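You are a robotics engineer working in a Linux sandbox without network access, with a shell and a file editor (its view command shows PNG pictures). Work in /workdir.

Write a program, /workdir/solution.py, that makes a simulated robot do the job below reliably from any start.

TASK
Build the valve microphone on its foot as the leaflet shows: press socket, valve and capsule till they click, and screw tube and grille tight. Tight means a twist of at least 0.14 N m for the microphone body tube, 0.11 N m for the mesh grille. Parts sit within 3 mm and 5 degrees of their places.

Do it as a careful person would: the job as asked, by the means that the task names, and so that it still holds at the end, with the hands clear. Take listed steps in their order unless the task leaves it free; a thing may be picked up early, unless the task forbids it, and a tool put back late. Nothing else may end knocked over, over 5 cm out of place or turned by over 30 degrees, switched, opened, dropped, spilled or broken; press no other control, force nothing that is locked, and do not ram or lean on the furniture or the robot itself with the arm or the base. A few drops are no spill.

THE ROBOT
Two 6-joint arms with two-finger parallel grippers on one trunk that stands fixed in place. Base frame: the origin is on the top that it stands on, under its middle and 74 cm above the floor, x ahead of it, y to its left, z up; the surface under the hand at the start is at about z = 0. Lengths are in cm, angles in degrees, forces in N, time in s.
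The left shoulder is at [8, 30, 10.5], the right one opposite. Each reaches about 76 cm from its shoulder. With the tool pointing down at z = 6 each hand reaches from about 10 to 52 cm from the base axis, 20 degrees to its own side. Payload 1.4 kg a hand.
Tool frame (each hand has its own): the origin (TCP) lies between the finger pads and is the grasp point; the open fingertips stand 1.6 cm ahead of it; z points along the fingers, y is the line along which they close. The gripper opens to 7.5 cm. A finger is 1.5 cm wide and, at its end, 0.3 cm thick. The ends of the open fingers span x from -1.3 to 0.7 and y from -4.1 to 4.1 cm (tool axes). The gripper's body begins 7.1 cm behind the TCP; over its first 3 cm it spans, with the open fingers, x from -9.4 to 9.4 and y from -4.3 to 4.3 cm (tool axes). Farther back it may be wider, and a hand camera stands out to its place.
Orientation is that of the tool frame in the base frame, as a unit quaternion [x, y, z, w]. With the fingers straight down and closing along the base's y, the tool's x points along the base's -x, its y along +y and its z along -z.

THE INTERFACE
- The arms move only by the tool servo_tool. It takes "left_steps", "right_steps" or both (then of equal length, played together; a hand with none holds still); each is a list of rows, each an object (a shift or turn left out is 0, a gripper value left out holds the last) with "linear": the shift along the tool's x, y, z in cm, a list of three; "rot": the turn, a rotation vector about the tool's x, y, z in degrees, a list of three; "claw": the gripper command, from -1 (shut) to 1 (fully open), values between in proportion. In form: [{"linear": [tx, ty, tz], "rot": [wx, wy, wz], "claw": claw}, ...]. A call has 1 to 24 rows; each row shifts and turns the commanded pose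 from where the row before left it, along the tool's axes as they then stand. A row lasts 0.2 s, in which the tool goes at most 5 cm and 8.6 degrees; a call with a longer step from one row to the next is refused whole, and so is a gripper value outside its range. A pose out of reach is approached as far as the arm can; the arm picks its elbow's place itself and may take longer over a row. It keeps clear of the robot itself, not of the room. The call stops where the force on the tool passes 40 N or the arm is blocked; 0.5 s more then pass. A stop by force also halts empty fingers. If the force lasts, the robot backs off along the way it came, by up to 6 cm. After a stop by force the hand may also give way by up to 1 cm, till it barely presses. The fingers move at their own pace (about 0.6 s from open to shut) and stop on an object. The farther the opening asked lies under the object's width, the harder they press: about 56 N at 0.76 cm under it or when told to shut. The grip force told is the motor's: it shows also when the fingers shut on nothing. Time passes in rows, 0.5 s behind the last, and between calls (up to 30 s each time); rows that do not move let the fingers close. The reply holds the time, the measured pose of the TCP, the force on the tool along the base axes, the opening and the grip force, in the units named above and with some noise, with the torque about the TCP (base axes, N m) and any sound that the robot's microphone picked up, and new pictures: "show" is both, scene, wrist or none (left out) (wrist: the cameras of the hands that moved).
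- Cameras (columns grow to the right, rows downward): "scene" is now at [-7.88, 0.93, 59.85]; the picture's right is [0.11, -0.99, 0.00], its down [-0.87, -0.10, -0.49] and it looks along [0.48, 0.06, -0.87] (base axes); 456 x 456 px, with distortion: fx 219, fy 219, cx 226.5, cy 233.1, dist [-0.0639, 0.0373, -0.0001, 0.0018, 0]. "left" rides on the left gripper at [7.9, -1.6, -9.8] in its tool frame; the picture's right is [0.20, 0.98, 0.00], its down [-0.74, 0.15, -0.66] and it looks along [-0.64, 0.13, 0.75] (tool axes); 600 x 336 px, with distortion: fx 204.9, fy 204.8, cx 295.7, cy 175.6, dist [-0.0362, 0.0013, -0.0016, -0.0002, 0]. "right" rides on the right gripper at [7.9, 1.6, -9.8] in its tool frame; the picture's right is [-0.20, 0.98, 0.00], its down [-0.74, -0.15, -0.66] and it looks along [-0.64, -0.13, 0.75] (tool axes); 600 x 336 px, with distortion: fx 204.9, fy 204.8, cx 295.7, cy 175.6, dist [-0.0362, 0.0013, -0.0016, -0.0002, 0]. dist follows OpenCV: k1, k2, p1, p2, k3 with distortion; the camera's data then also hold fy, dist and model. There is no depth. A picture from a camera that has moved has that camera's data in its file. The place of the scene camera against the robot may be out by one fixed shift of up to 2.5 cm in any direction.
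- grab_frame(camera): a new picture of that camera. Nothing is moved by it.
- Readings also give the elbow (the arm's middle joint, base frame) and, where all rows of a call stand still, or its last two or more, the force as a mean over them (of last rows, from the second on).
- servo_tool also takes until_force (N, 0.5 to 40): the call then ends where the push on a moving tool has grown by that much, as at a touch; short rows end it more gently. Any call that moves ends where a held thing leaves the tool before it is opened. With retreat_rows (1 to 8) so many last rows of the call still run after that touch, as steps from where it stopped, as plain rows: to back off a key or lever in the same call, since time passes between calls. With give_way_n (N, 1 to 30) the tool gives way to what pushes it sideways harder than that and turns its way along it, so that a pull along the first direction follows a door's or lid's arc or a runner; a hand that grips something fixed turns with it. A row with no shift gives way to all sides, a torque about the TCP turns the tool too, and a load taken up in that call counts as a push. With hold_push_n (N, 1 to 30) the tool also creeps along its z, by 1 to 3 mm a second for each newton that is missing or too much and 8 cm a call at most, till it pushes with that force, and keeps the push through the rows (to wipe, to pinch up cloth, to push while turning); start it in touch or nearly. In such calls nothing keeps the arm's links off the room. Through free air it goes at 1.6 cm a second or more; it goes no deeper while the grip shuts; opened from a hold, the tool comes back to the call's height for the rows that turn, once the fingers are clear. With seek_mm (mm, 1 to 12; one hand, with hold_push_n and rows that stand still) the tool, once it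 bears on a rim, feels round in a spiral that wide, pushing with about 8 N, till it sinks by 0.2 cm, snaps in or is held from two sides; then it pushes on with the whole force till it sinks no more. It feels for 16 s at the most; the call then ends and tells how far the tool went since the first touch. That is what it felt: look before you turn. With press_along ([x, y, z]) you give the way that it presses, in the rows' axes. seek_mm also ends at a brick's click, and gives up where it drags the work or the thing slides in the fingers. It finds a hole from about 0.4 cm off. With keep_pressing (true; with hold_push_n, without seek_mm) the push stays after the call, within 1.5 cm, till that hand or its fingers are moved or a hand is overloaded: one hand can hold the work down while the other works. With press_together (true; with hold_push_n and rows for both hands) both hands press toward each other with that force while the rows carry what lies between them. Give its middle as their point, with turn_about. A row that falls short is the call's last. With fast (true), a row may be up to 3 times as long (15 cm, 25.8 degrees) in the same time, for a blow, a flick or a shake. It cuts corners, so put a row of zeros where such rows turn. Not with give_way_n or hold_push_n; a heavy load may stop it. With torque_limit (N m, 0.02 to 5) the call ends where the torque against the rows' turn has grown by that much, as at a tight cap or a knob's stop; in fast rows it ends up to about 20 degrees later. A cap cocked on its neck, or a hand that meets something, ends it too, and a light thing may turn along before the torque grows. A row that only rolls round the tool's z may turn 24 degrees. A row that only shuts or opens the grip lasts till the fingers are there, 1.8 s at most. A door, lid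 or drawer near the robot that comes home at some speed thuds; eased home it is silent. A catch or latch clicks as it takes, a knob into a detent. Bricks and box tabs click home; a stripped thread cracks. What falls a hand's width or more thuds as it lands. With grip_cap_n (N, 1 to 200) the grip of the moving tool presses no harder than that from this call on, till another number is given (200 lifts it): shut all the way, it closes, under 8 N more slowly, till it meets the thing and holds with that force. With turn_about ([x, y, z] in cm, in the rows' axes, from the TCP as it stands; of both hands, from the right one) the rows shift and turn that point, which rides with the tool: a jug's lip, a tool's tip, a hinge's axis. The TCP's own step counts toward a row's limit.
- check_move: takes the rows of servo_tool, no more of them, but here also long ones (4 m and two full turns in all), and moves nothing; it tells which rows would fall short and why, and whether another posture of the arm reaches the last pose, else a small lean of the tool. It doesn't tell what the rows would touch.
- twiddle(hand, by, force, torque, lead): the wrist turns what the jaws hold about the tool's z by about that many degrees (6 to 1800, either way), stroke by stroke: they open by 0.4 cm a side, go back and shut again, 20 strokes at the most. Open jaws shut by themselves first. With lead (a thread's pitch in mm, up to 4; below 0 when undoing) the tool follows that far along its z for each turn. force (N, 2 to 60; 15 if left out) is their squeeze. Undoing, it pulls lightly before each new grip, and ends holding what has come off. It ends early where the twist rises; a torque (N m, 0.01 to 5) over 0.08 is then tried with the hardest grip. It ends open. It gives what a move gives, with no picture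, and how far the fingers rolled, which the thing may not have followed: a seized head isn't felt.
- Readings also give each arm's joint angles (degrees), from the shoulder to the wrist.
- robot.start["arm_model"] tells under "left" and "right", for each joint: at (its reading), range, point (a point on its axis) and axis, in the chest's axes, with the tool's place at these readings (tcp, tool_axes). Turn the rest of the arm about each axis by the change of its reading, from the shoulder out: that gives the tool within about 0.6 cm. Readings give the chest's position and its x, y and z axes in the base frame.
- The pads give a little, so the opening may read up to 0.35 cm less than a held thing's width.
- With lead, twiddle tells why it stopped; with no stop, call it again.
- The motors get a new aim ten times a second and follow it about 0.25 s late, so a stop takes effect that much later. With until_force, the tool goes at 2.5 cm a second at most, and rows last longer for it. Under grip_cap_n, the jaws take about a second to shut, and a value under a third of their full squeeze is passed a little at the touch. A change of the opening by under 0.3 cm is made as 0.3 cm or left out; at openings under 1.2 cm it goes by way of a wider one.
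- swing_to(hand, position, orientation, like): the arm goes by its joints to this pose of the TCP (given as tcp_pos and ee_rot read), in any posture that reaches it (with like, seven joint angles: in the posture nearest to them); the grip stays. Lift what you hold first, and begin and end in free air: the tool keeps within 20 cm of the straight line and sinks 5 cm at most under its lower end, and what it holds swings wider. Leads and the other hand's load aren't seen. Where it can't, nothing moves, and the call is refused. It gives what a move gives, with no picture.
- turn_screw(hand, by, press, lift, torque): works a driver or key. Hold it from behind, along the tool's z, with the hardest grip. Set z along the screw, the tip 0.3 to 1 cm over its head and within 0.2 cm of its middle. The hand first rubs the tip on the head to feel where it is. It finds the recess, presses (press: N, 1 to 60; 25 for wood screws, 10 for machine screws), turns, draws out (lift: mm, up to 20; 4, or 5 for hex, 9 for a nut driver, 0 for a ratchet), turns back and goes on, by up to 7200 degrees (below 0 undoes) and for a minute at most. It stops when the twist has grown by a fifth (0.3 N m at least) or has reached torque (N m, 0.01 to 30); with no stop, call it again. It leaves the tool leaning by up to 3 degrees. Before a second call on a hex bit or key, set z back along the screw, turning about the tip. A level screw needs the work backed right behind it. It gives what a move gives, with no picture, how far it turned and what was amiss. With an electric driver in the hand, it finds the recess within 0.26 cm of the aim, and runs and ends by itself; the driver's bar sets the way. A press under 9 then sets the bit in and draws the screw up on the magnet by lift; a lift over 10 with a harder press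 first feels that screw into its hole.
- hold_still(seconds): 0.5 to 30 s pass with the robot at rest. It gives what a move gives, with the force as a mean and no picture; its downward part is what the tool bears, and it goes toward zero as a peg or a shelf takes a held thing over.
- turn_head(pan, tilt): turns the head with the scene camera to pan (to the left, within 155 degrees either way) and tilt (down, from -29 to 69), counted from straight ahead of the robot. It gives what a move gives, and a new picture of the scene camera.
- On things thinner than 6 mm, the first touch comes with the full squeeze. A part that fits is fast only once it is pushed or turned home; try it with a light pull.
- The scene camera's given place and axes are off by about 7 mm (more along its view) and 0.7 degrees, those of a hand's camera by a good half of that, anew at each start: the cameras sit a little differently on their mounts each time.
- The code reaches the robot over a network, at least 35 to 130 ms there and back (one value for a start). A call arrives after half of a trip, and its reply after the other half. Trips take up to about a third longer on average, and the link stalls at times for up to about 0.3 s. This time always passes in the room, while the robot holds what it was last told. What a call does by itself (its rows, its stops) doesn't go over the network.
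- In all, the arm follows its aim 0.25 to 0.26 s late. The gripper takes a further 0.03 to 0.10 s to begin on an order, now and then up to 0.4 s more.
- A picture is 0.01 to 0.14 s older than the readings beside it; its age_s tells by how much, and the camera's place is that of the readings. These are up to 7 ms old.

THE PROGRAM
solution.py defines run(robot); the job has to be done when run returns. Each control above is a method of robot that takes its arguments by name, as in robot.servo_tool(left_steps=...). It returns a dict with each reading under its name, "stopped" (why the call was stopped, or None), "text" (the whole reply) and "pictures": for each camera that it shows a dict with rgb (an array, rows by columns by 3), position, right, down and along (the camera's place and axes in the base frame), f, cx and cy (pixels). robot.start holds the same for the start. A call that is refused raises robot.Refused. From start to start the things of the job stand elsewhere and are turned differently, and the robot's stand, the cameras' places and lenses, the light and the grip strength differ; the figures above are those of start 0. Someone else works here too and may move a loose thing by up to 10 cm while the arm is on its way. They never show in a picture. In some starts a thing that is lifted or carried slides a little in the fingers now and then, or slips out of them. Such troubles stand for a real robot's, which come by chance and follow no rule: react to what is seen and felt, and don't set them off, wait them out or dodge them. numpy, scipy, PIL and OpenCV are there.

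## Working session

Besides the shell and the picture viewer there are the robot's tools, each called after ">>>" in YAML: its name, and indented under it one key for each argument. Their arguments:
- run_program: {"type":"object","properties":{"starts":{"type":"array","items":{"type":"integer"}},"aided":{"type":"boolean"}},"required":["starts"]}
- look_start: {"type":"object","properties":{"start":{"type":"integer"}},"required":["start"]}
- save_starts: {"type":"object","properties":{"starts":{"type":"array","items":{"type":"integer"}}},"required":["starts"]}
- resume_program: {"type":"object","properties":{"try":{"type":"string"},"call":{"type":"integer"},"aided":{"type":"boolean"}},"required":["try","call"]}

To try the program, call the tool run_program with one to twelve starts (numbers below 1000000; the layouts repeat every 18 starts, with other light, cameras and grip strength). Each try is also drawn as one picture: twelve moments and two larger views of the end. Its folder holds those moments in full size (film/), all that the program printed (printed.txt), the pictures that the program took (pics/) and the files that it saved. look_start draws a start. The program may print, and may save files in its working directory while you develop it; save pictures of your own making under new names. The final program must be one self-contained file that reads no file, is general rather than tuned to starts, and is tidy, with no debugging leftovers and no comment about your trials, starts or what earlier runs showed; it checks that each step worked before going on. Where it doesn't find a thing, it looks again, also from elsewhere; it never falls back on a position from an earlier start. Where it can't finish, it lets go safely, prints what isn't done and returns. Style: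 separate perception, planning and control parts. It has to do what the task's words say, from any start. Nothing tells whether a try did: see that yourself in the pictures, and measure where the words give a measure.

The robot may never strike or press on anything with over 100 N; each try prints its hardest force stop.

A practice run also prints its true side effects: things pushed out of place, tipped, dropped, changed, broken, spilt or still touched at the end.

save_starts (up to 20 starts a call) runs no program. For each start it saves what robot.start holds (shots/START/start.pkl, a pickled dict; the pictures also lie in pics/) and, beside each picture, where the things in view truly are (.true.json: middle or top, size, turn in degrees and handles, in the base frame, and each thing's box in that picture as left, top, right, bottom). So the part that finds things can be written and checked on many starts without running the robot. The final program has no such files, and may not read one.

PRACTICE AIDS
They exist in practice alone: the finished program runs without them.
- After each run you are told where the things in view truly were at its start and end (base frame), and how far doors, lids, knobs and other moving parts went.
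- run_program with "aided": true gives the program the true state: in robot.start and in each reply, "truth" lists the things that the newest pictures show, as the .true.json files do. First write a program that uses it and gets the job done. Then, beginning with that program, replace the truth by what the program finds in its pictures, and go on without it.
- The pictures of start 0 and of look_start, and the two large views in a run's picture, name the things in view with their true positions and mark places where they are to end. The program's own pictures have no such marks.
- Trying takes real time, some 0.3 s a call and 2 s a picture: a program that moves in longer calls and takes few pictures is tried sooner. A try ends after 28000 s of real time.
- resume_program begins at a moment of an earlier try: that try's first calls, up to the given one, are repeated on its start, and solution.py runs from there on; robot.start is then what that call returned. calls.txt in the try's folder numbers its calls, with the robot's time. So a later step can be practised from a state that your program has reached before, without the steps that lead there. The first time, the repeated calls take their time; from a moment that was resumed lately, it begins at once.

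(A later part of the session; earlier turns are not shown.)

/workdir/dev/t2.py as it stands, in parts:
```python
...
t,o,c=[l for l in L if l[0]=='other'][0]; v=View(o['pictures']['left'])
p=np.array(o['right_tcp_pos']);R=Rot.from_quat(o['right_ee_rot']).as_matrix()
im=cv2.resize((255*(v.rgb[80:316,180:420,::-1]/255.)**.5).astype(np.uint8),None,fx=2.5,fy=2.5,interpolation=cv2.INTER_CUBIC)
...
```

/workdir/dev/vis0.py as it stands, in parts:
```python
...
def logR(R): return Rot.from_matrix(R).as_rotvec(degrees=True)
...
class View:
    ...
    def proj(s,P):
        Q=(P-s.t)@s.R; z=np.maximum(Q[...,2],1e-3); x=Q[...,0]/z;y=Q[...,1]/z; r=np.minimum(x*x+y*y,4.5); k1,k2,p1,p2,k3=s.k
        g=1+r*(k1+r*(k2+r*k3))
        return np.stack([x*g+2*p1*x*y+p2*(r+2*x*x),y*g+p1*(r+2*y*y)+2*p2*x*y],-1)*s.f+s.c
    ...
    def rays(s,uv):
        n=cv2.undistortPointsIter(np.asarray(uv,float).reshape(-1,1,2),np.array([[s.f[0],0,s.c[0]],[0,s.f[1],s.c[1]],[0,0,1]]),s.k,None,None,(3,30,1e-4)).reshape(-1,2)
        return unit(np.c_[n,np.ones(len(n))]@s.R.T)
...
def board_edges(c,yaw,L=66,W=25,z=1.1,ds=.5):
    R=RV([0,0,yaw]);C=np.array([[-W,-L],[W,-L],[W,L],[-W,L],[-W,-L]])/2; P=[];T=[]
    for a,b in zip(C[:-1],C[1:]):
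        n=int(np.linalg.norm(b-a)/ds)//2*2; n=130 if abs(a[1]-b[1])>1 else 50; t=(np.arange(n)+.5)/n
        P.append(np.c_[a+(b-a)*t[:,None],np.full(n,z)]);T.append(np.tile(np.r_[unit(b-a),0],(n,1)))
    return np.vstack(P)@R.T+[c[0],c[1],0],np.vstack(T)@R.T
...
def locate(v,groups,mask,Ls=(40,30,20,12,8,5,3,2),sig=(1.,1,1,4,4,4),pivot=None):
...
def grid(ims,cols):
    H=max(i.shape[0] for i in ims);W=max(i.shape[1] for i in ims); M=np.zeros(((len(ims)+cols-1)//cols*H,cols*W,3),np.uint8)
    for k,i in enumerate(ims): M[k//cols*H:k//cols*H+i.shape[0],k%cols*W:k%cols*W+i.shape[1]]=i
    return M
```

View /workdir/pics/m.png

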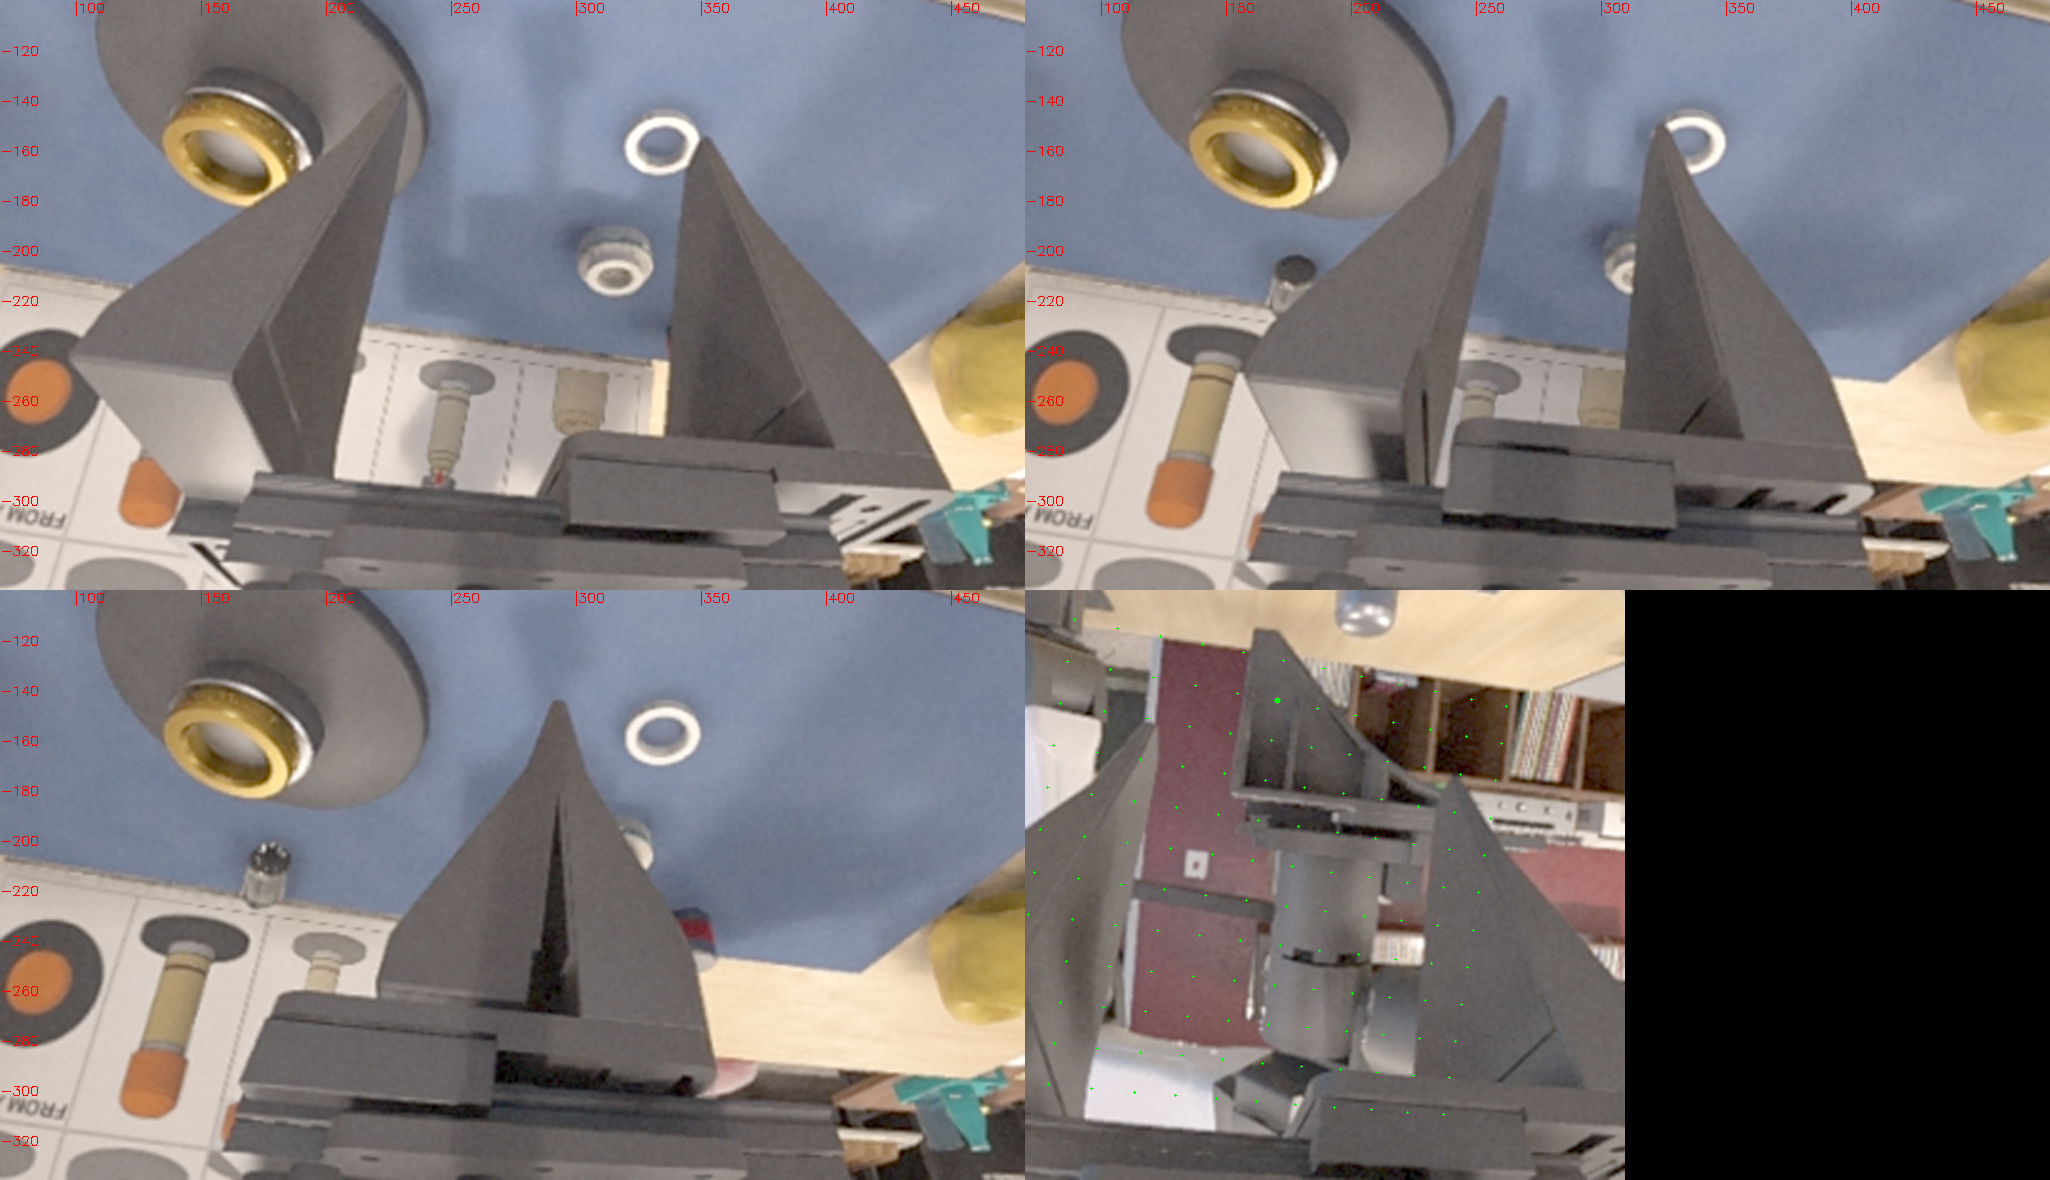

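```bash
mkdir -p /workdir/dev/src && cd /workdir
cat > dev/src/a_geom.py <<'EOF'
# ======================================================================================================
# Geometry: poses are 4 x 4 matrices, lengths are in cm and angles in degrees
# ======================================================================================================

X, Y, Z = np.eye(3)
DOWN = np.diag([-1.0, 1.0, -1.0])


def unit(v):
    v = np.asarray(v, float)
    return v / np.maximum(np.linalg.norm(v, axis=-1, keepdims=True), 1e-12)


def norm(v):
    return np.linalg.norm(v, axis=-1)


def rot(vector):
    """The rotation matrix of a rotation vector."""
    return Rotation.from_rotvec(np.asarray(vector, float), degrees=True).as_matrix()


def rotvec(matrix):
    return Rotation.from_matrix(matrix).as_rotvec(degrees=True)


def nearest_rotation(matrix):
    u, _, vt = np.linalg.svd(matrix)
    return u @ vt


def pose(position=(0, 0, 0), rotation=None):
    out = np.eye(4)
    out[:3, 3] = position
    if rotation is not None:
        out[:3, :3] = rotation
    return out


def inv(T):
    return pose(-T[:3, :3].T @ T[:3, 3], T[:3, :3].T)


def apply(T, points):
    return np.asarray(points, float) @ T[:3, :3].T + T[:3, 3]


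def shifted(T, shift):
    return pose(T[:3, 3] + shift, T[:3, :3])


def nudged(T, twist):
    """T shifted by twist[:3] and turned about its own origin by twist[3:], both along the outer axes."""
    return pose(T[:3, 3] + twist[:3], rot(twist[3:]) @ T[:3, :3])


def difference(T, reference):
    """The twist that nudges the reference into T."""
    return np.r_[T[:3, 3] - reference[:3, 3], rotvec(T[:3, :3] @ reference[:3, :3].T)]


def turned_about(T, point, vector):
    R = rot(vector)
    return pose(point + R @ (T[:3, 3] - point), R @ T[:3, :3])


def angle_between(a, b):
    return float(np.degrees(np.arccos(np.clip(unit(a) @ unit(b), -1, 1))))


def turn_between(a, b):
    """The smallest rotation vector that takes direction a to direction b."""
    axis = np.cross(a, b)
    if norm(axis) < 1e-9:
        axis = np.cross(a, X if abs(a[0]) < 0.9 else Y)
    return unit(axis) * angle_between(a, b)


def along(position, axis):
    """A pose whose z is the given axis."""
    return pose(position, rot(turn_between(Z, unit(axis))))


def heading(angle):
    return np.array([np.cos(np.radians(angle)), np.sin(np.radians(angle)), 0.0])


def bearing(v):
    return float(np.degrees(np.arctan2(v[1], v[0])))


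def cross_matrix(a):
    return np.array([[0, -a[2], a[1]], [a[2], 0, -a[0]], [-a[1], a[0], 0.0]])


def cylinder_distance(points, base, axis, radius, length):
    """Signed distance from a solid cylinder."""
    offset = points - base
    height = offset @ axis
    radial = np.sqrt(np.maximum((offset * offset).sum(-1) - height * height, 0)) - radius
    axial = np.abs(height - length / 2) - length / 2
    return np.hypot(np.maximum(radial, 0), np.maximum(axial, 0)) + np.minimum(np.maximum(radial, axial), 0)


def box_distance(points, T, half):
    outside = np.abs((points - T[:3, 3]) @ T[:3, :3]) - half
    return norm(np.maximum(outside, 0)) + np.minimum(outside.max(-1), 0)

EOF
cat > dev/src/a_head.py <<'EOF'
"""Builds the valve microphone on its foot."""

import itertools

import cv2
import numpy as np
from scipy import ndimage
from scipy.spatial import ConvexHull
from scipy.spatial.transform import Rotation

EOF
python3 - <<'EOF'
import sys;sys.path.insert(0,'/workdir/dev')
from vis0 import *
np.set_printoptions(precision=2,suppress=True,linewidth=200)
for s in (0,1,2,3):
  d=pickle.load(open(f'/workdir/shots/{s}/start.pkl','rb'))
  for h in ('left','right'):
    v=View(d['pictures'][h]);p=np.array(d[h+'_tcp_pos']);R=Rot.from_quat(d[h+'_ee_rot']).as_matrix();print(s,h,(v.t-p)@R,logR(R.T@v.R),v.c,v.k)
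# triangulate finger corners
L=pickle.load(open('/workdir/runs/006_start0/log.pkl','rb')); o=[l for l in L if l[0]=='claw'][0][1]
v=View(o['pictures']['left']);p=np.array(o['left_tcp_pos']);R=Rot.from_quat(o['left_ee_rot']).as_matrix(); v.t=(v.t-p)@R; v.R=R.T@v.R
def tri(s,obs):
    A=[];b=[]
    for w,u in obs:
        r=v.rays([u])[0];M=np.eye(3)-np.outer(r,r);A.append(M);b.append(M@(v.t-np.array([0,s*w/2,0])))
    return np.linalg.lstsq(np.vstack(A),np.concatenate(b),rcond=None)[0]
print('tip-',tri(-1,[(7.5,(231,133)),(3.8,(260,138)),(0,(291,143))]))
print('tip+',tri(1,[(7.5,(352,154)),(3.8,(324,149)),(0,(294,144))]))
print('base out-',tri(-1,[(7.5,(98,240)),(3.8,(157,249)),(0,(220,259))]))
print('base in-',tri(-1,[(7.5,(161,251)),(3.8,(220,259))]))
print('plate out+',tri(1,[(7.5,(450,294)),(3.8,(408,295)),(0,(355,294))]))
print('plate in+',tri(1,[(7.5,(298,273)),(3.8,(243,267)),(0,(181,261))]))
print('knee+',tri(1,[(7.5,(423,241)),(3.8,(381,237)),(0,(340,232))]))
def onplane(u,ax,val):
    r=v.rays([u])[0];return v.t+r*(val-v.t[ax])/r[ax]
print('outer edge, closed',[onplane(u,0,.7) for u in [(290,145),(285,160),(280,172),(265,191),(245,215),(228,237),(221,255)]])
print('back edge +',[onplane(u,1,3.75) for u in [(350,155),(345,162),(341,180),(339,210),(337,240),(335,270)]])
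print('back edge -',[onplane(u,1,-3.75) for u in [(232,140),(231,165),(222,200),(212,240),(204,280)]])
EOF
```

```text
0 left [ 7.9  -1.62 -9.88] [-34.22 -27.89  74.59] [295.7 175.6] [-0.04  0.   -0.   -0.    0.  ]
0 right [ 7.95  1.56 -9.85] [-29.42 -36.25  96.86] [295.7 175.6] [-0.04  0.   -0.   -0.    0.  ]
1 left [ 7.86 -1.62 -9.9 ] [-34.36 -27.97  74.71] [295.7 175.6] [-0.04  0.   -0.   -0.    0.  ]
1 right [ 7.73  1.54 -9.76] [-29.48 -36.16  96.86] [295.7 175.6] [-0.04  0.   -0.   -0.    0.  ]
2 left [ 7.87 -1.64 -9.88] [-34.42 -27.99  74.74] [295.7 175.6] [-0.04  0.   -0.   -0.    0.  ]
2 right [ 7.77  1.57 -9.82] [-29.56 -36.08  96.85] [295.7 175.6] [-0.04  0.   -0.   -0.    0.  ]
3 left [ 7.9  -1.62 -9.88] [-34.35 -27.89  74.63] [295.7 175.6] [-0.04  0.   -0.   -0.    0.  ]
3 right [ 8.01  1.59 -9.81] [-29.59 -36.22  96.72] [295.7 175.6] [-0.04  0.   -0.   -0.    0.  ]
tip- [ 0.96 -0.52  1.31]
tip+ [ 1.28 -0.36  0.81]
base out- [ 1.25 -2.73 -6.67]
base in- [ 1.14 -0.83 -6.67]
plate out+ [ 1.19  1.77 -7.37]
plate in+ [ 1.11 -3.87 -6.87]
knee+ [ 1.38  1.49 -5.23]
outer edge, closed [array([ 0.7 , -0.52,  1.52]), array([ 0.7 , -0.78, -0.19]), array([ 0.7 , -1.  , -1.34]), array([ 0.7 , -1.64, -2.92]), array([ 0.7 , -2.31, -4.48]), array([ 0.7 , -2.74, -5.6 ]), array([ 0.7 , -2.81, -6.33])]
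back edge + [array([0.57, 3.75, 1.81]), array([-0.27,  3.75,  2.09]), array([-1.45,  3.75,  1.4 ]), array([-2.73,  3.75, -0.43]), array([-3.91,  3.75, -2.14]), array([-5.01,  3.75, -3.75])]
back edge - [array([ 1.71, -3.75, -0.59]), array([ 0.18, -3.75, -0.79]), array([-0.59, -3.75, -2.76]), array([-1.36, -3.75, -4.63]), array([-2.37, -3.75, -6.09])]
```

```bash
cd /workdir && cat > dev/src/b_solid.py <<'EOF'
class Solid:
    """A turned part. Its outline runs from the axis at the bottom, round the outside, to the axis at the top.

    A row holds a corner's radius and height, how plainly that corner shows as an edge, and the paint from there on.
    """

    def __init__(self, *outline):
        self.corners = np.array([row[:2] for row in outline], float)
        self.plain = np.array([row[2] for row in outline], float)
        self.paints = [row[3] for row in outline[:-1]]
        self.runs = np.diff(self.corners, axis=0)
        self.normals = unit(self.runs[:, ::-1] * [1, -1])
        padded = np.vstack([self.normals[:1], self.normals, self.normals[-1:]])
        self.corner_normals = unit(padded[:-1] + padded[1:])
        self.radius, self.length = self.corners.max(0)

    @staticmethod
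    def _spun(flat, angles):
        return np.column_stack([flat[:, 0] * np.cos(angles), flat[:, 0] * np.sin(angles), flat[:, 1]])

    def _along_outline(self, spacing):
        counts = np.ceil(norm(self.runs) / spacing).astype(int)
        index = np.repeat(np.arange(len(counts)), counts)
        share = np.concatenate([(np.arange(n) + 0.5) / n for n in counts])
        return index, self.corners[index] + share[:, None] * self.runs[index], (norm(self.runs) / counts)[index]

    def edges(self, eye, spacing):
        """Points, tangents, normals and weights of the creases and outlines seen from the eye, in own axes."""
        shown = np.flatnonzero(self.plain > 0)
        counts = np.maximum(np.ceil(2 * np.pi * self.corners[shown, 0] / spacing), 8).astype(int)
        index = np.repeat(shown, counts)
        angles = np.concatenate([np.arange(n) * 2 * np.pi / n for n in counts])
        creases = self._spun(self.corners[index], angles)
        crease_normals = self._spun(self.corner_normals[index], angles)
        crease_tangents = np.column_stack([-np.sin(angles), np.cos(angles), 0 * angles])
        run, flat, lengths = self._along_outline(spacing)
        normal = self.normals[run]
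        with np.errstate(divide="ignore", invalid="ignore"):
            cosine = ((flat - [0, eye[2]]) * normal).sum(1) / (normal[:, 0] * norm(eye[:2]))
        grazed = np.tile(np.flatnonzero((np.abs(cosine) < 1) & (normal[:, 0] > 0)), 2)
        turn = np.arctan2(eye[1], eye[0]) + np.arccos(cosine[grazed]) * np.repeat([1, -1], len(grazed) // 2)
        limbs, limb_normals = self._spun(flat[grazed], turn), self._spun(normal[grazed], turn)
        points, normals = np.vstack([creases, limbs]), np.vstack([crease_normals, limb_normals])
        tangents = np.vstack([crease_tangents, unit(np.cross(limb_normals, limbs - eye))])
        weights = np.r_[self.plain[index], np.maximum(lengths[grazed] / spacing, 0.5)]
        seen = ~self.hides(points + 0.02 * normals, eye)
        return points[seen], tangents[seen], normals[seen], weights[seen]

    def cast(self, origins, directions):
        """How far along each ray the surface is first met, and on which run of the outline."""
        across, up = self.normals.T
        p, d = origins[..., None], directions[..., None]
        level = (self.corners[:-1] * self.normals).sum(1) - up * p[..., 2, :]
        a = across ** 2 * (d[..., 0, :] ** 2 + d[..., 1, :] ** 2) - (up * d[..., 2, :]) ** 2
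        b = across ** 2 * (p[..., 0, :] * d[..., 0, :] + p[..., 1, :] * d[..., 1, :]) + up * d[..., 2, :] * level
        c = across ** 2 * (p[..., 0, :] ** 2 + p[..., 1, :] ** 2) - level ** 2
        square = b * b - a * c
        a = np.where(np.abs(a) < 1e-12, 1e-12, a)
        nearest = np.full(square.shape, np.inf)
        for sign in (1, -1):
            t = (-b + sign * np.sqrt(np.maximum(square, 0))) / a
            r = np.hypot(p[..., 0, :] + t * d[..., 0, :], p[..., 1, :] + t * d[..., 1, :]) - self.corners[:-1, 0]
            z = p[..., 2, :] + t * d[..., 2, :] - self.corners[:-1, 1]
            share = (r * self.runs[:, 0] + z * self.runs[:, 1]) / (self.runs ** 2).sum(1)
            met = (t > 0) & (share >= 0) & (share <= 1) & (np.abs(r * across + z * up) < 1e-3)
            nearest = np.where(met, np.minimum(nearest, t), nearest)
        return nearest.min(-1), nearest.argmin(-1)

    def hides(self, points, eye):
        """Which of the points this solid hides from the eye, all in its own axes."""
        towards, middle = unit(eye - points), Z * self.length / 2
        near = norm(np.cross(middle - points, towards)) < np.hypot(self.radius, self.length / 2)
        hidden = np.zeros(len(points), bool)
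        hidden[near] = self.cast(points[near], towards[near])[0] < norm(eye - points[near])
        return hidden

EOF
cat > dev/src/d_arm.py <<'EOF'
# ======================================================================================================
# Planning: the arms' reach and clearance
# ======================================================================================================


def _finger_points():
    """Points over one finger: tool x, distance outward from its pad, tool z."""
    points = []
    for z, back, thick in ((1.6, -0.6, 0.3), (0.8, -1.3, 0.45), (0, -1.9, 0.6), (-1, -2.8, 0.85), (-2, -3.6, 1.2),
                           (-3.2, -4.8, 1.6), (-4.4, -6.6, 2.0), (-5.4, -9.0, 2.3), (-7.2, -9.4, 2.3)):
        points += [(x, y, z) for x in np.linspace(back, 0.7, int((0.7 - back) / 1.7) + 2) for y in (0, thick)]
    return np.array(points)


FINGER_POINTS = _finger_points()
HAND_BALLS = np.array([(x, y, -8.3, 1.4) for x in (-8, -5.6, -3.2, -0.7) for y in (-3, 0, 3)]
                      + [(-4.4, 0, z, 3.1) for z in (-10.5, -13, -15.5, -18)]
                      + [(-8, 0, -11, 1.6), (1, 0, -12, 1.0), (3.5, 0, -12, 1.0), (6, 0, -11.8, 1.2)])
CAMERA_BALL = np.array([8.5, -1.6, -10.5, 2.2])


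class Arm:
    """One arm's joints and links, in the frame of its readings."""

    def __init__(self, model, chest):
        real = [i for i, axis in enumerate(model["axis"]) if norm(axis) > 0.5]
        self.real = real
        self.home = np.array(model["at"])[real]
        self.limits = np.array(model["range"])[real]
        self.limits[4] = np.clip(self.limits[4], 15, 165)
        self.points = np.array(model["point"])[real] + chest
        self.axes = unit(np.array(model["axis"])[real])
        self.tool = pose(np.array(model["tcp"]) + chest, nearest_rotation(np.array(model["tool_axes"]).T))
        self.side = np.sign(self.points[0, 1])
        self.base = self.points[0] * [1, 1, 0]
        self._cross = np.array([cross_matrix(axis) for axis in self.axes])
        shoulder, elbow, wrist, knuckle = self.points[1:5]
        outward = unit(wrist - elbow)
        links = [(1, shoulder + s * (elbow - shoulder), 4.5) for s in np.linspace(0.2, 1, 5)]
        links += [(2, elbow + s * (wrist - elbow) + 2.5 * (1 - s) * np.cross(outward, Y), 5.5 - 1.5 * s)
                  for s in np.linspace(0, 1, 7)]
        links += [(3, (wrist + knuckle) / 2 + [2, 0, 0], 3.2), (3, knuckle + [1.5, 0, 0], 3.5)]
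        self._links = [np.array(column) for column in zip(*links)]

    def _motions(self, q):
        """For each posture and joint, the motion of what follows that joint from the home posture."""
        angles = np.radians(np.atleast_2d(q) - self.home)[..., None, None]
        R = np.eye(3) + np.sin(angles) * self._cross + (1 - np.cos(angles)) * (self._cross @ self._cross)
        T = np.tile(np.eye(4), (len(R), 6, 1, 1))
        T[..., :3, :3] = R
        T[..., :3, 3] = self.points - np.einsum("njab,jb->nja", R, self.points)
        for joint in range(1, 6):
            T[:, joint] = T[:, joint - 1] @ T[:, joint]
        return T

    def forward(self, q):
        tools = self._motions(q)[:, 5] @ self.tool
        return tools if np.ndim(q) > 1 else tools[0]

    def jacobians(self, q):
        """The tool's poses and their twists for a degree of each joint."""
        T = self._motions(q)
        tools = T[:, 5] @ self.tool
        axes = np.einsum("njab,jb->nja", T[..., :3, :3], self.axes)
        points = np.einsum("njab,jb->nja", T[..., :3, :3], self.points) + T[..., :3, 3]
        linear = np.radians(np.cross(axes, tools[:, None, :3, 3] - points))
        return tools, np.concatenate([linear, axes], -1).transpose(0, 2, 1)

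    def inverse(self, targets, seed=None):
        """Postures for a stack of tool poses, and the least room to a joint limit (negative if out of reach)."""
        targets = np.asarray(targets).reshape(-1, 4, 4)
        q = np.array(np.broadcast_to(self._guess(targets) if seed is None else seed, (len(targets), 6)))
        scale = np.array([1, 1, 1, 0.25, 0.25, 0.25])
        for _ in range(40):
            tools, J = self.jacobians(q)
            turn = rotvec(targets[:, :3, :3] @ tools[:, :3, :3].transpose(0, 2, 1))
            error = np.hstack([targets[:, :3, 3] - tools[:, :3, 3], turn]) * scale
            if np.abs(error).max() < 1e-3:
                break
            J = J * scale[:, None]
            Jt = J.transpose(0, 2, 1)
            step = np.linalg.solve(Jt @ J + 2e-4 * np.eye(6), Jt @ error[..., None])[..., 0]
            q = q + step * np.minimum(1, 25 / np.abs(step).max(1, keepdims=True).clip(1e-9))
            q[:, 5] = (q[:, 5] + 180) % 360 - 180
            q[:, :5] = q[:, :5].clip(self.limits[:5, 0] - 12, self.limits[:5, 1] + 12)
        return q, np.where(np.abs(error).max(1) < 0.02, self.room(q), -90.0)

    def _guess(self, targets):
        q = np.tile([0.0, 10, 95, 60, 90, 0], (len(targets), 1))
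        wrists = targets[:, :3, 3] - 4.4 * targets[:, :3, 0] - 16 * targets[:, :3, 2] - self.base
        q[:, 0] = np.degrees(np.arctan2(wrists[:, 1], wrists[:, 0])) * self.axes[0, 2]
        return q

    def room(self, q):
        return np.minimum(q - self.limits[:, 0], self.limits[:, 1] - q).min(-1)

    def link_balls(self, q):
        """Balls that cover the upper arm, the forearm and the wrist: middles for each posture, and radii."""
        joints, middles, radii = self._links
        T = self._motions(q)[:, joints]
        return np.einsum("nkab,kb->nka", T[..., :3, :3], middles) + T[..., :3, 3], radii

    def hand_balls(self, width):
        """Balls that cover the hand, in the tool's axes, the fingers first: middles and radii."""
        finger = FINGER_POINTS + [0, width / 2, 0]
        balls = np.vstack([HAND_BALLS, CAMERA_BALL * [1, self.side, 1, 1]])
        return np.vstack([finger, finger * [1, -1, 1], balls[:, :3]]), np.r_[np.zeros(2 * len(finger)), balls[:, 3]]

EOF
cat > dev/ex5.py <<'EOF'
import pickle
class Ex:
    def __init__(s,robot):
        s.r=robot; s.last=robot.start; s.log=[('start',robot.start,None)]
        s.arm={h:Arm(robot.start['arm_model'][h],np.array([0,0,10.5])) for h in ('left','right')}
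        s.cmd={h:s.pose(h) for h in s.arm}; s.T={t['name']:t for t in robot.start['truth']}
        s.parts={}
        for n,t in s.T.items():
            if 'size' in t and max(t['size'])<12:
                a=Z if t['tilt']<45 else None; c=np.array(t['centre']); s.parts[n]=(c,t['size'],t['tilt'])
    def pose(s,h): return pose(s.last[h+'_tcp_pos'],Rotation.from_quat(s.last[h+'_ee_rot']).as_matrix())
    def q(s,h): return np.array(s.last[h+'_joint angles'])[s.arm[h].real]
    def balls(s,h,q):
        a=s.arm[h]; m,r=a.hand_balls(7.5); T=a.forward(np.atleast_2d(q)); P=np.einsum('nab,kb->nka',T[:,:3,:3],m)+T[:,None,:3,3]; l,rl=a.link_balls(q)
        return np.concatenate([P,l],1),np.r_[r,rl]
    def clear(s,h,q):
        P,r=s.balls(h,q); d=P[...,2]-1.1
        for c,sz,tilt in s.parts.values():
            d=np.minimum(d,cylinder_distance(P,c-Z*sz[2]/2,Z,sz[0]/2,sz[2]) if tilt<45 else cylinder_distance(P,c-Z*sz[0]/2,Z,sz[2]/2+.3,sz[0]))
        c=np.array(s.T['microphone leaflet']['centre']); Q=P-c*[1,1,0]
        d=np.minimum(d,np.maximum.reduce([(np.abs(Q[...,0])-9.65)*.94+Q[...,2]*.342,np.abs(Q[...,1])-21,Q[...,2]-26.5]))
        d=np.minimum(d,cylinder_distance(P,np.zeros(3),Z,6,70))
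        d=np.minimum(d,box_distance(P,pose([30,s.T['microphone kit board']['centre'][1]+50,0]),[20,17,9]))
        o='left' if h=='right' else 'right'; Po,ro=s.balls(o,s.q(o)); Po=Po[0,::4];ro=ro[::4]
        d=np.minimum(d,(norm(P[:,:,None]-Po)-ro).min(-1)-3)
        return (d-r).min(1)
    def line(s,h,q0,q1):
        n=int(np.abs(q1-q0).max()/2.5)+2; return q0+(q1-q0)*np.linspace(0,1,n)[1:,None]
    def go(s,h,q1,tag,rng):
        a=s.arm[h]; q0=a.inverse(s.cmd[h],s.q(h))[0][0]; path=None
        for k in range(150):
            vias=[] if k==0 else [np.clip(q+rng.normal(0,6,6)+[0,-5,-15,0,0,0],a.limits[:,0]+2,a.limits[:,1]-2) for q in ((q0,q1) if k%2 else ((q0+q1)/2,))]
            w=[q0]+vias+[q1]; p=np.vstack([s.line(h,x,y) for x,y in zip(w,w[1:])])
            if s.clear(h,p).min()>min(1.2,s.clear(h,q0)[0]-.1): path=p;break
        if path is None: print('no path',tag); return
        poses=list(a.forward(path)); poses.append(poses[-1])
        while poses:
            rows=[]
            for T in poses[:24]:
                D=inv(s.cmd[h])@T; rows.append(dict(linear=D[:3,3].tolist(),rot=rotvec(D[:3,:3]).tolist())); s.cmd[h]=T
            poses=poses[24:]; k={h+'_steps':rows}
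            if not poses: k['show']='wrist'
            s.last=s.r.servo_tool(**k)
            if s.last['stopped']: print(tag,s.last['stopped'])
        s.log.append((tag,s.last,dict(s.cmd)))
def run(robot):
    e=Ex(robot); rng=np.random.default_rng(1)
    for h in e.arm:
        a=e.arm[h]; e.go(h,a.inverse(pose([24,30*a.side,16],DOWN))[0][0],'park',rng)
    for h in e.arm:
        a=e.arm[h]
        for n,(c,sz,tilt) in sorted(e.parts.items(),key=lambda x:x[1][0][1]):
            if c[1]*a.side<-5: continue
            for lo,hi,dist in ((20,50,(9,13)),(20,50,(9,13)),(50,85,(6,10)),(50,85,(6,10)),(0,25,(8,14))):
                N=300; el=np.radians(rng.uniform(lo,hi,N)); az=rng.uniform(-180,180,N); D=rng.uniform(*dist,N)+sz[2]/3; Ts=[]
                for i in range(N):
                    cam=c+D[i]*(np.sin(el[i])*heading(az[i])+np.cos(el[i])*Z)
                    R=rot([0,0,az[i]+180+rng.uniform(-25,25)])@rot([0,-(np.degrees(el[i])-40+rng.uniform(5,25)),0])@DOWN
                    Ts.append(pose(cam-R@[7.87,-1.6*a.side,-9.85],R))
                q,m=a.inverse(Ts); q=q[m>4]
                if not len(q): continue
                q=q[e.clear(h,q)>1.7]
                if len(q): e.go(h,q[np.abs(q[:4]-e.q(h)).max(1).argmin()],n,rng)
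        e.go(h,a.inverse(pose([24,30*a.side,16],DOWN))[0][0],'park',rng)
    print(len(e.log)); pickle.dump(e.log,open('log.pkl','wb'))
EOF
cat dev/src/a_head.py dev/src/a_geom.py dev/src/d_arm.py dev/ex5.py > solution.py
```

```text
(no output)
```

>>> run_program:
  starts: [0,9,10]
  aided: true

```text
start 0: the program ran to its end; ended at 199 s after 51 calls; force stops 0; side effects: none; picture: runs/007_start0/film.png
truly, at the start (base frame, cm): microphone foot middle [26.9, 11.1, 3.2], turned -102.0 degrees; output transformer middle [38.9, 31.8, 2.5], turned 127.0 degrees; foam pop shield middle [15.9, -6.4, 3.3], turned -170.0 degrees; valve socket middle [32.8, 25.8, 2.0], turned 16.0 degrees; glass valve middle [39.2, 8.4, 2.2], turned -174.0 degrees; microphone body tube middle [27.0, -8.8, 3.5], turned -179.0 degrees; microphone capsule middle [15.7, 10.0, 1.1], turned 101.0 degrees; mesh grille middle [32.5, -19.2, 3.5], turned 0.0 degrees; microphone kit board middle [30.8, 12.9, 0.8], turned -90.0 degrees; microphone leaflet middle [54.6, 10.8, 13.3], turned -90.0 degrees; yellow kids t-shirt middle [31.2, 57.7, 2.7], its own corners (two of the hem, then the upper outer ends) [[24.3, 59.2, 0.1], [37.8, 68.7, 0.7], [38.8, 55.0, 0.2], [31.0, 56.4, 0.1]], the middle of its top edge [37.4, 54.9, 0.6], 20% lying open; stickers stock case middle [73.5, -15.0, 4.0], turned 0.0 degrees
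truly, at the end (base frame, cm): microphone foot middle [26.9, 11.1, 3.2], turned -102.0 degrees; output transformer middle [38.9, 31.8, 2.5], turned 127.0 degrees; foam pop shield middle [15.9, -6.4, 3.3], turned -170.0 degrees; valve socket middle [32.8, 25.8, 2.0], turned 16.0 degrees; glass valve middle [39.1, 0.0, 2.2], turned -20.0 degrees; microphone body tube middle [27.0, -8.8, 3.5], turned 97.0 degrees; microphone capsule middle [15.7, 10.0, 1.1], turned 101.0 degrees; mesh grille middle [32.5, -19.2, 3.5], turned 0.0 degrees; microphone kit board middle [30.8, 12.9, 0.8], turned -90.0 degrees; yellow kids t-shirt middle [31.2, 57.7, 2.7], its own corners (two of the hem, then the upper outer ends) [[24.3, 59.2, 0.1], [37.8, 68.7, 0.7], [38.8, 55.0, 0.2], [31.0, 56.4, 0.1]], the middle of its top edge [37.4, 54.9, 0.6], 20% lying open; microphone leaflet middle [54.6, 10.8, 13.3], turned -90.0 degrees
33

start 9: the program ran to its end; ended at 204 s after 53 calls; force stops 0; side effects: none; picture: runs/007_start9/film.png
truly, at the start (base frame, cm): microphone foot middle [29.6, 10.0, 3.2], turned 68.0 degrees; output transformer middle [29.0, 25.4, 2.5], turned -82.0 degrees; foam pop shield middle [15.4, -15.3, 2.8], turned -39.0 degrees; valve socket middle [40.7, 27.4, 2.0], turned 83.0 degrees; glass valve middle [25.8, 20.9, 3.7], turned -90.0 degrees; microphone body tube middle [32.5, -4.6, 3.5], turned 100.0 degrees; microphone capsule middle [19.7, -5.6, 2.2], turned 28.0 degrees; mesh grille middle [35.9, -18.8, 3.5], turned 28.0 degrees; microphone leaflet middle [53.9, 7.9, 13.3], turned -90.0 degrees; microphone kit board middle [30.8, 7.9, 0.8], turned -90.0 degrees; yellow kids t-shirt middle [31.2, 52.7, 2.7], its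 own corners (two of the hem, then the upper outer ends) [[24.3, 54.2, 0.1], [37.8, 63.7, 0.7], [38.8, 50.0, 0.2], [31.0, 51.4, 0.1]], the middle of its top edge [37.4, 49.9, 0.6], 20% lying open; stickers stock case middle [73.5, -20.0, 4.0], turned 0.0 degrees
truly, at the end (base frame, cm): microphone foot middle [29.6, 10.0, 3.2], turned 68.0 degrees; output transformer middle [29.0, 25.4, 2.5], turned -82.0 degrees; foam pop shield middle [15.4, -15.3, 2.8], turned -39.0 degrees; valve socket middle [40.7, 27.4, 2.0], turned 83.0 degrees; glass valve middle [25.8, 20.9, 3.7], turned -90.0 degrees; microphone body tube middle [32.5, -4.6, 3.5], turned 100.0 degrees; microphone capsule middle [19.7, -5.6, 2.2], turned 28.0 degrees; mesh grille middle [35.9, -18.8, 3.5], turned 28.0 degrees; yellow kids t-shirt middle [31.2, 52.7, 2.7], its own corners (two of the hem, then the upper outer ends) [[24.3, 54.2, 0.1], [37.8, 63.7, 0.7], [38.8, 50.0, 0.2], [31.0, 51.4, 0.1]], the middle of its top edge [37.4, 49.9, 0.6], 20% lying open; microphone kit board middle [30.8, 7.9, 0.8], turned -90.0 degrees; microphone leaflet middle [53.9, 7.9, 13.3], turned -90.0 degrees; stickers stock case middle [73.5, -20.0, 4.0], turned 0.0 degrees
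38

start 10: the program ran to its end; ended at 216 s after 57 calls; force stops 0; side effects: none; picture: runs/007_start10/film.png
truly, at the start (base frame, cm): microphone foot middle [28.8, 13.8, 3.2], turned -136.0 degrees; output transformer middle [36.1, 32.6, 2.5], turned -161.0 degrees; foam pop shield middle [15.0, 13.6, 3.9], turned 21.0 degrees; valve socket middle [20.9, 32.9, 2.0], turned 131.0 degrees; glass valve middle [26.6, 31.3, 2.2], turned -124.0 degrees; microphone body tube middle [31.3, -0.1, 6.3], turned -90.0 degrees; microphone capsule middle [20.5, -6.7, 2.2], turned -91.0 degrees; mesh grille middle [35.1, -16.6, 3.5], turned 72.0 degrees; microphone leaflet middle [49.2, 11.4, 13.3], turned -89.0 degrees; microphone kit board middle [25.8, 12.9, 0.8], turned -90.0 degrees; stickers stock case middle [68.5, -15.0, 4.0], turned 0.0 degrees; yellow kids t-shirt middle [26.2, 57.7, 2.7], its own corners (two of the hem, then the upper outer ends) [[19.3, 59.2, 0.1], [32.8, 68.7, 0.7], [33.8, 55.0, 0.2], [26.0, 56.4, 0.1]], the middle of its top edge [32.4, 54.9, 0.6], 20% lying open
truly, at the end (base frame, cm): microphone foot middle [28.8, 13.8, 3.2], turned -136.0 degrees; output transformer middle [36.1, 32.6, 2.5], turned -161.0 degrees; foam pop shield middle [15.0, 13.6, 3.9], turned 21.0 degrees; valve socket middle [25.2, 37.4, 2.0], turned 121.0 degrees; glass valve middle [26.8, 31.2, 2.1], turned -38.0 degrees; microphone body tube middle [31.3, -0.1, 6.3], turned -90.0 degrees; microphone capsule middle [20.5, -6.7, 2.2], turned -91.0 degrees; mesh grille middle [35.1, -16.6, 3.5], turned 72.0 degrees; microphone kit board middle [25.8, 12.9, 0.8], turned -90.0 degrees; yellow kids t-shirt middle [26.2, 57.7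, 2.7], its own corners (two of the hem, then the upper outer ends) [[19.3, 59.2, 0.1], [32.8, 68.7, 0.7], [33.8, 55.0, 0.2], [26.0, 56.4, 0.1]], the middle of its top edge [32.4, 54.9, 0.6], 20% lying open; microphone leaflet middle [49.2, 11.4, 13.3], turned -89.0 degrees
41
```

```bash
cd /workdir; cat > dev/t3.py <<'EOF'
import sys;sys.path.insert(0,'/workdir/dev')
from vis0 import *
C={}
for s in (0,9,10):
    L=pickle.load(open(f'runs/007_start{s}/log.pkl','rb')); prev={}
    for tag,o,c in L:
        T={t['name']:t for t in o['truth']}
        for n,t in T.items():
            if n in prev and (np.abs(np.array(t['centre'])-prev[n]['centre']).max()>.05 or t.get('yaw')!=prev[n].get('yaw')): print(s,o['time'],tag,n,prev[n]['centre'],t['centre'],prev[n].get('yaw'),t.get('yaw'),o['left_tcp_pos'],o['right_tcp_pos'])
        prev.update(T)
        if tag in T:
            for h,p in o['pictures'].items():
                v=View(p); b=T['microphone kit board']; m=np.zeros((336,600),bool)
                locate(v,[(*board_edges(b['centre'],b['yaw']+90),'board',99)],m)
                c=np.array(T[tag]['centre']); u=v.proj(c); d=np.linalg.norm(c-v.t); r=max(T[tag]['size'])*.85*205/((c-v.t)@v.R[:,2])
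                k=150/r; M=np.array([[k,0,150-k*u[0]],[0,k,150-k*u[1]]]); im=cv2.warpAffine(v.rgb[...,::-1],M,(300,300),flags=cv2.INTER_CUBIC)[::-1,::-1].copy()
                cv2.putText(im,f'{s} {d:.0f}',(2,12),0,.45,(0,255,0),1); C.setdefault(tag,[]).append((c[2]-v.t[2])/d,) if 0 else C.setdefault(tag,[]).append((d+4*(v.t[2]-c[2])/d,im))
ims=[]
for n,l in C.items():
    l=[i for d,i in sorted(l,key=lambda x:x[0])][:6]; ims.append(l+[np.zeros_like(l[0])]*(6-len(l)))
cv2.imwrite('pics/m.png',grid(sum(ims[:4],[]),6));cv2.imwrite('pics/m2.png',grid(sum(ims[4:],[]),6))
EOF
python3 dev/t3.py
```

```text
0 25.8 glass valve glass valve [39.2, 8.4, 2.2] [39.1, 0.0, 2.2] -174.0 -20.0 [39.25, 13.19, 5.72] [24.33, -29.8, 16.0]
0 25.8 glass valve microphone body tube [27.0, -8.8, 3.5] [27.0, -8.8, 3.5] -179.0 97.0 [39.25, 13.19, 5.72] [24.33, -29.8, 16.0]
10 117.1 valve socket valve socket [20.9, 32.9, 2.0] [25.2, 37.4, 2.0] 131.0 121.0 [20.77, 35.69, 5.16] [24.21, -29.94, 15.91]
10 117.1 valve socket glass valve [26.6, 31.3, 2.2] [26.8, 31.2, 2.1] -124.0 -38.0 [20.77, 35.69, 5.16] [24.21, -29.94, 15.91]
numpy/_core/_methods.py:222: RuntimeWarning: Degrees of freedom <= 0 for slice
  ret = _var(a, axis=axis, dtype=dtype, out=out, ddof=ddof,
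numpy/_core/_methods.py:180: RuntimeWarning: invalid value encountered in divide
  arrmean = um.true_divide(arrmean, div, out=arrmean,
numpy/_core/_methods.py:214: RuntimeWarning: invalid value encountered in scalar divide
  ret = ret.dtype.type(ret / rcount)
```

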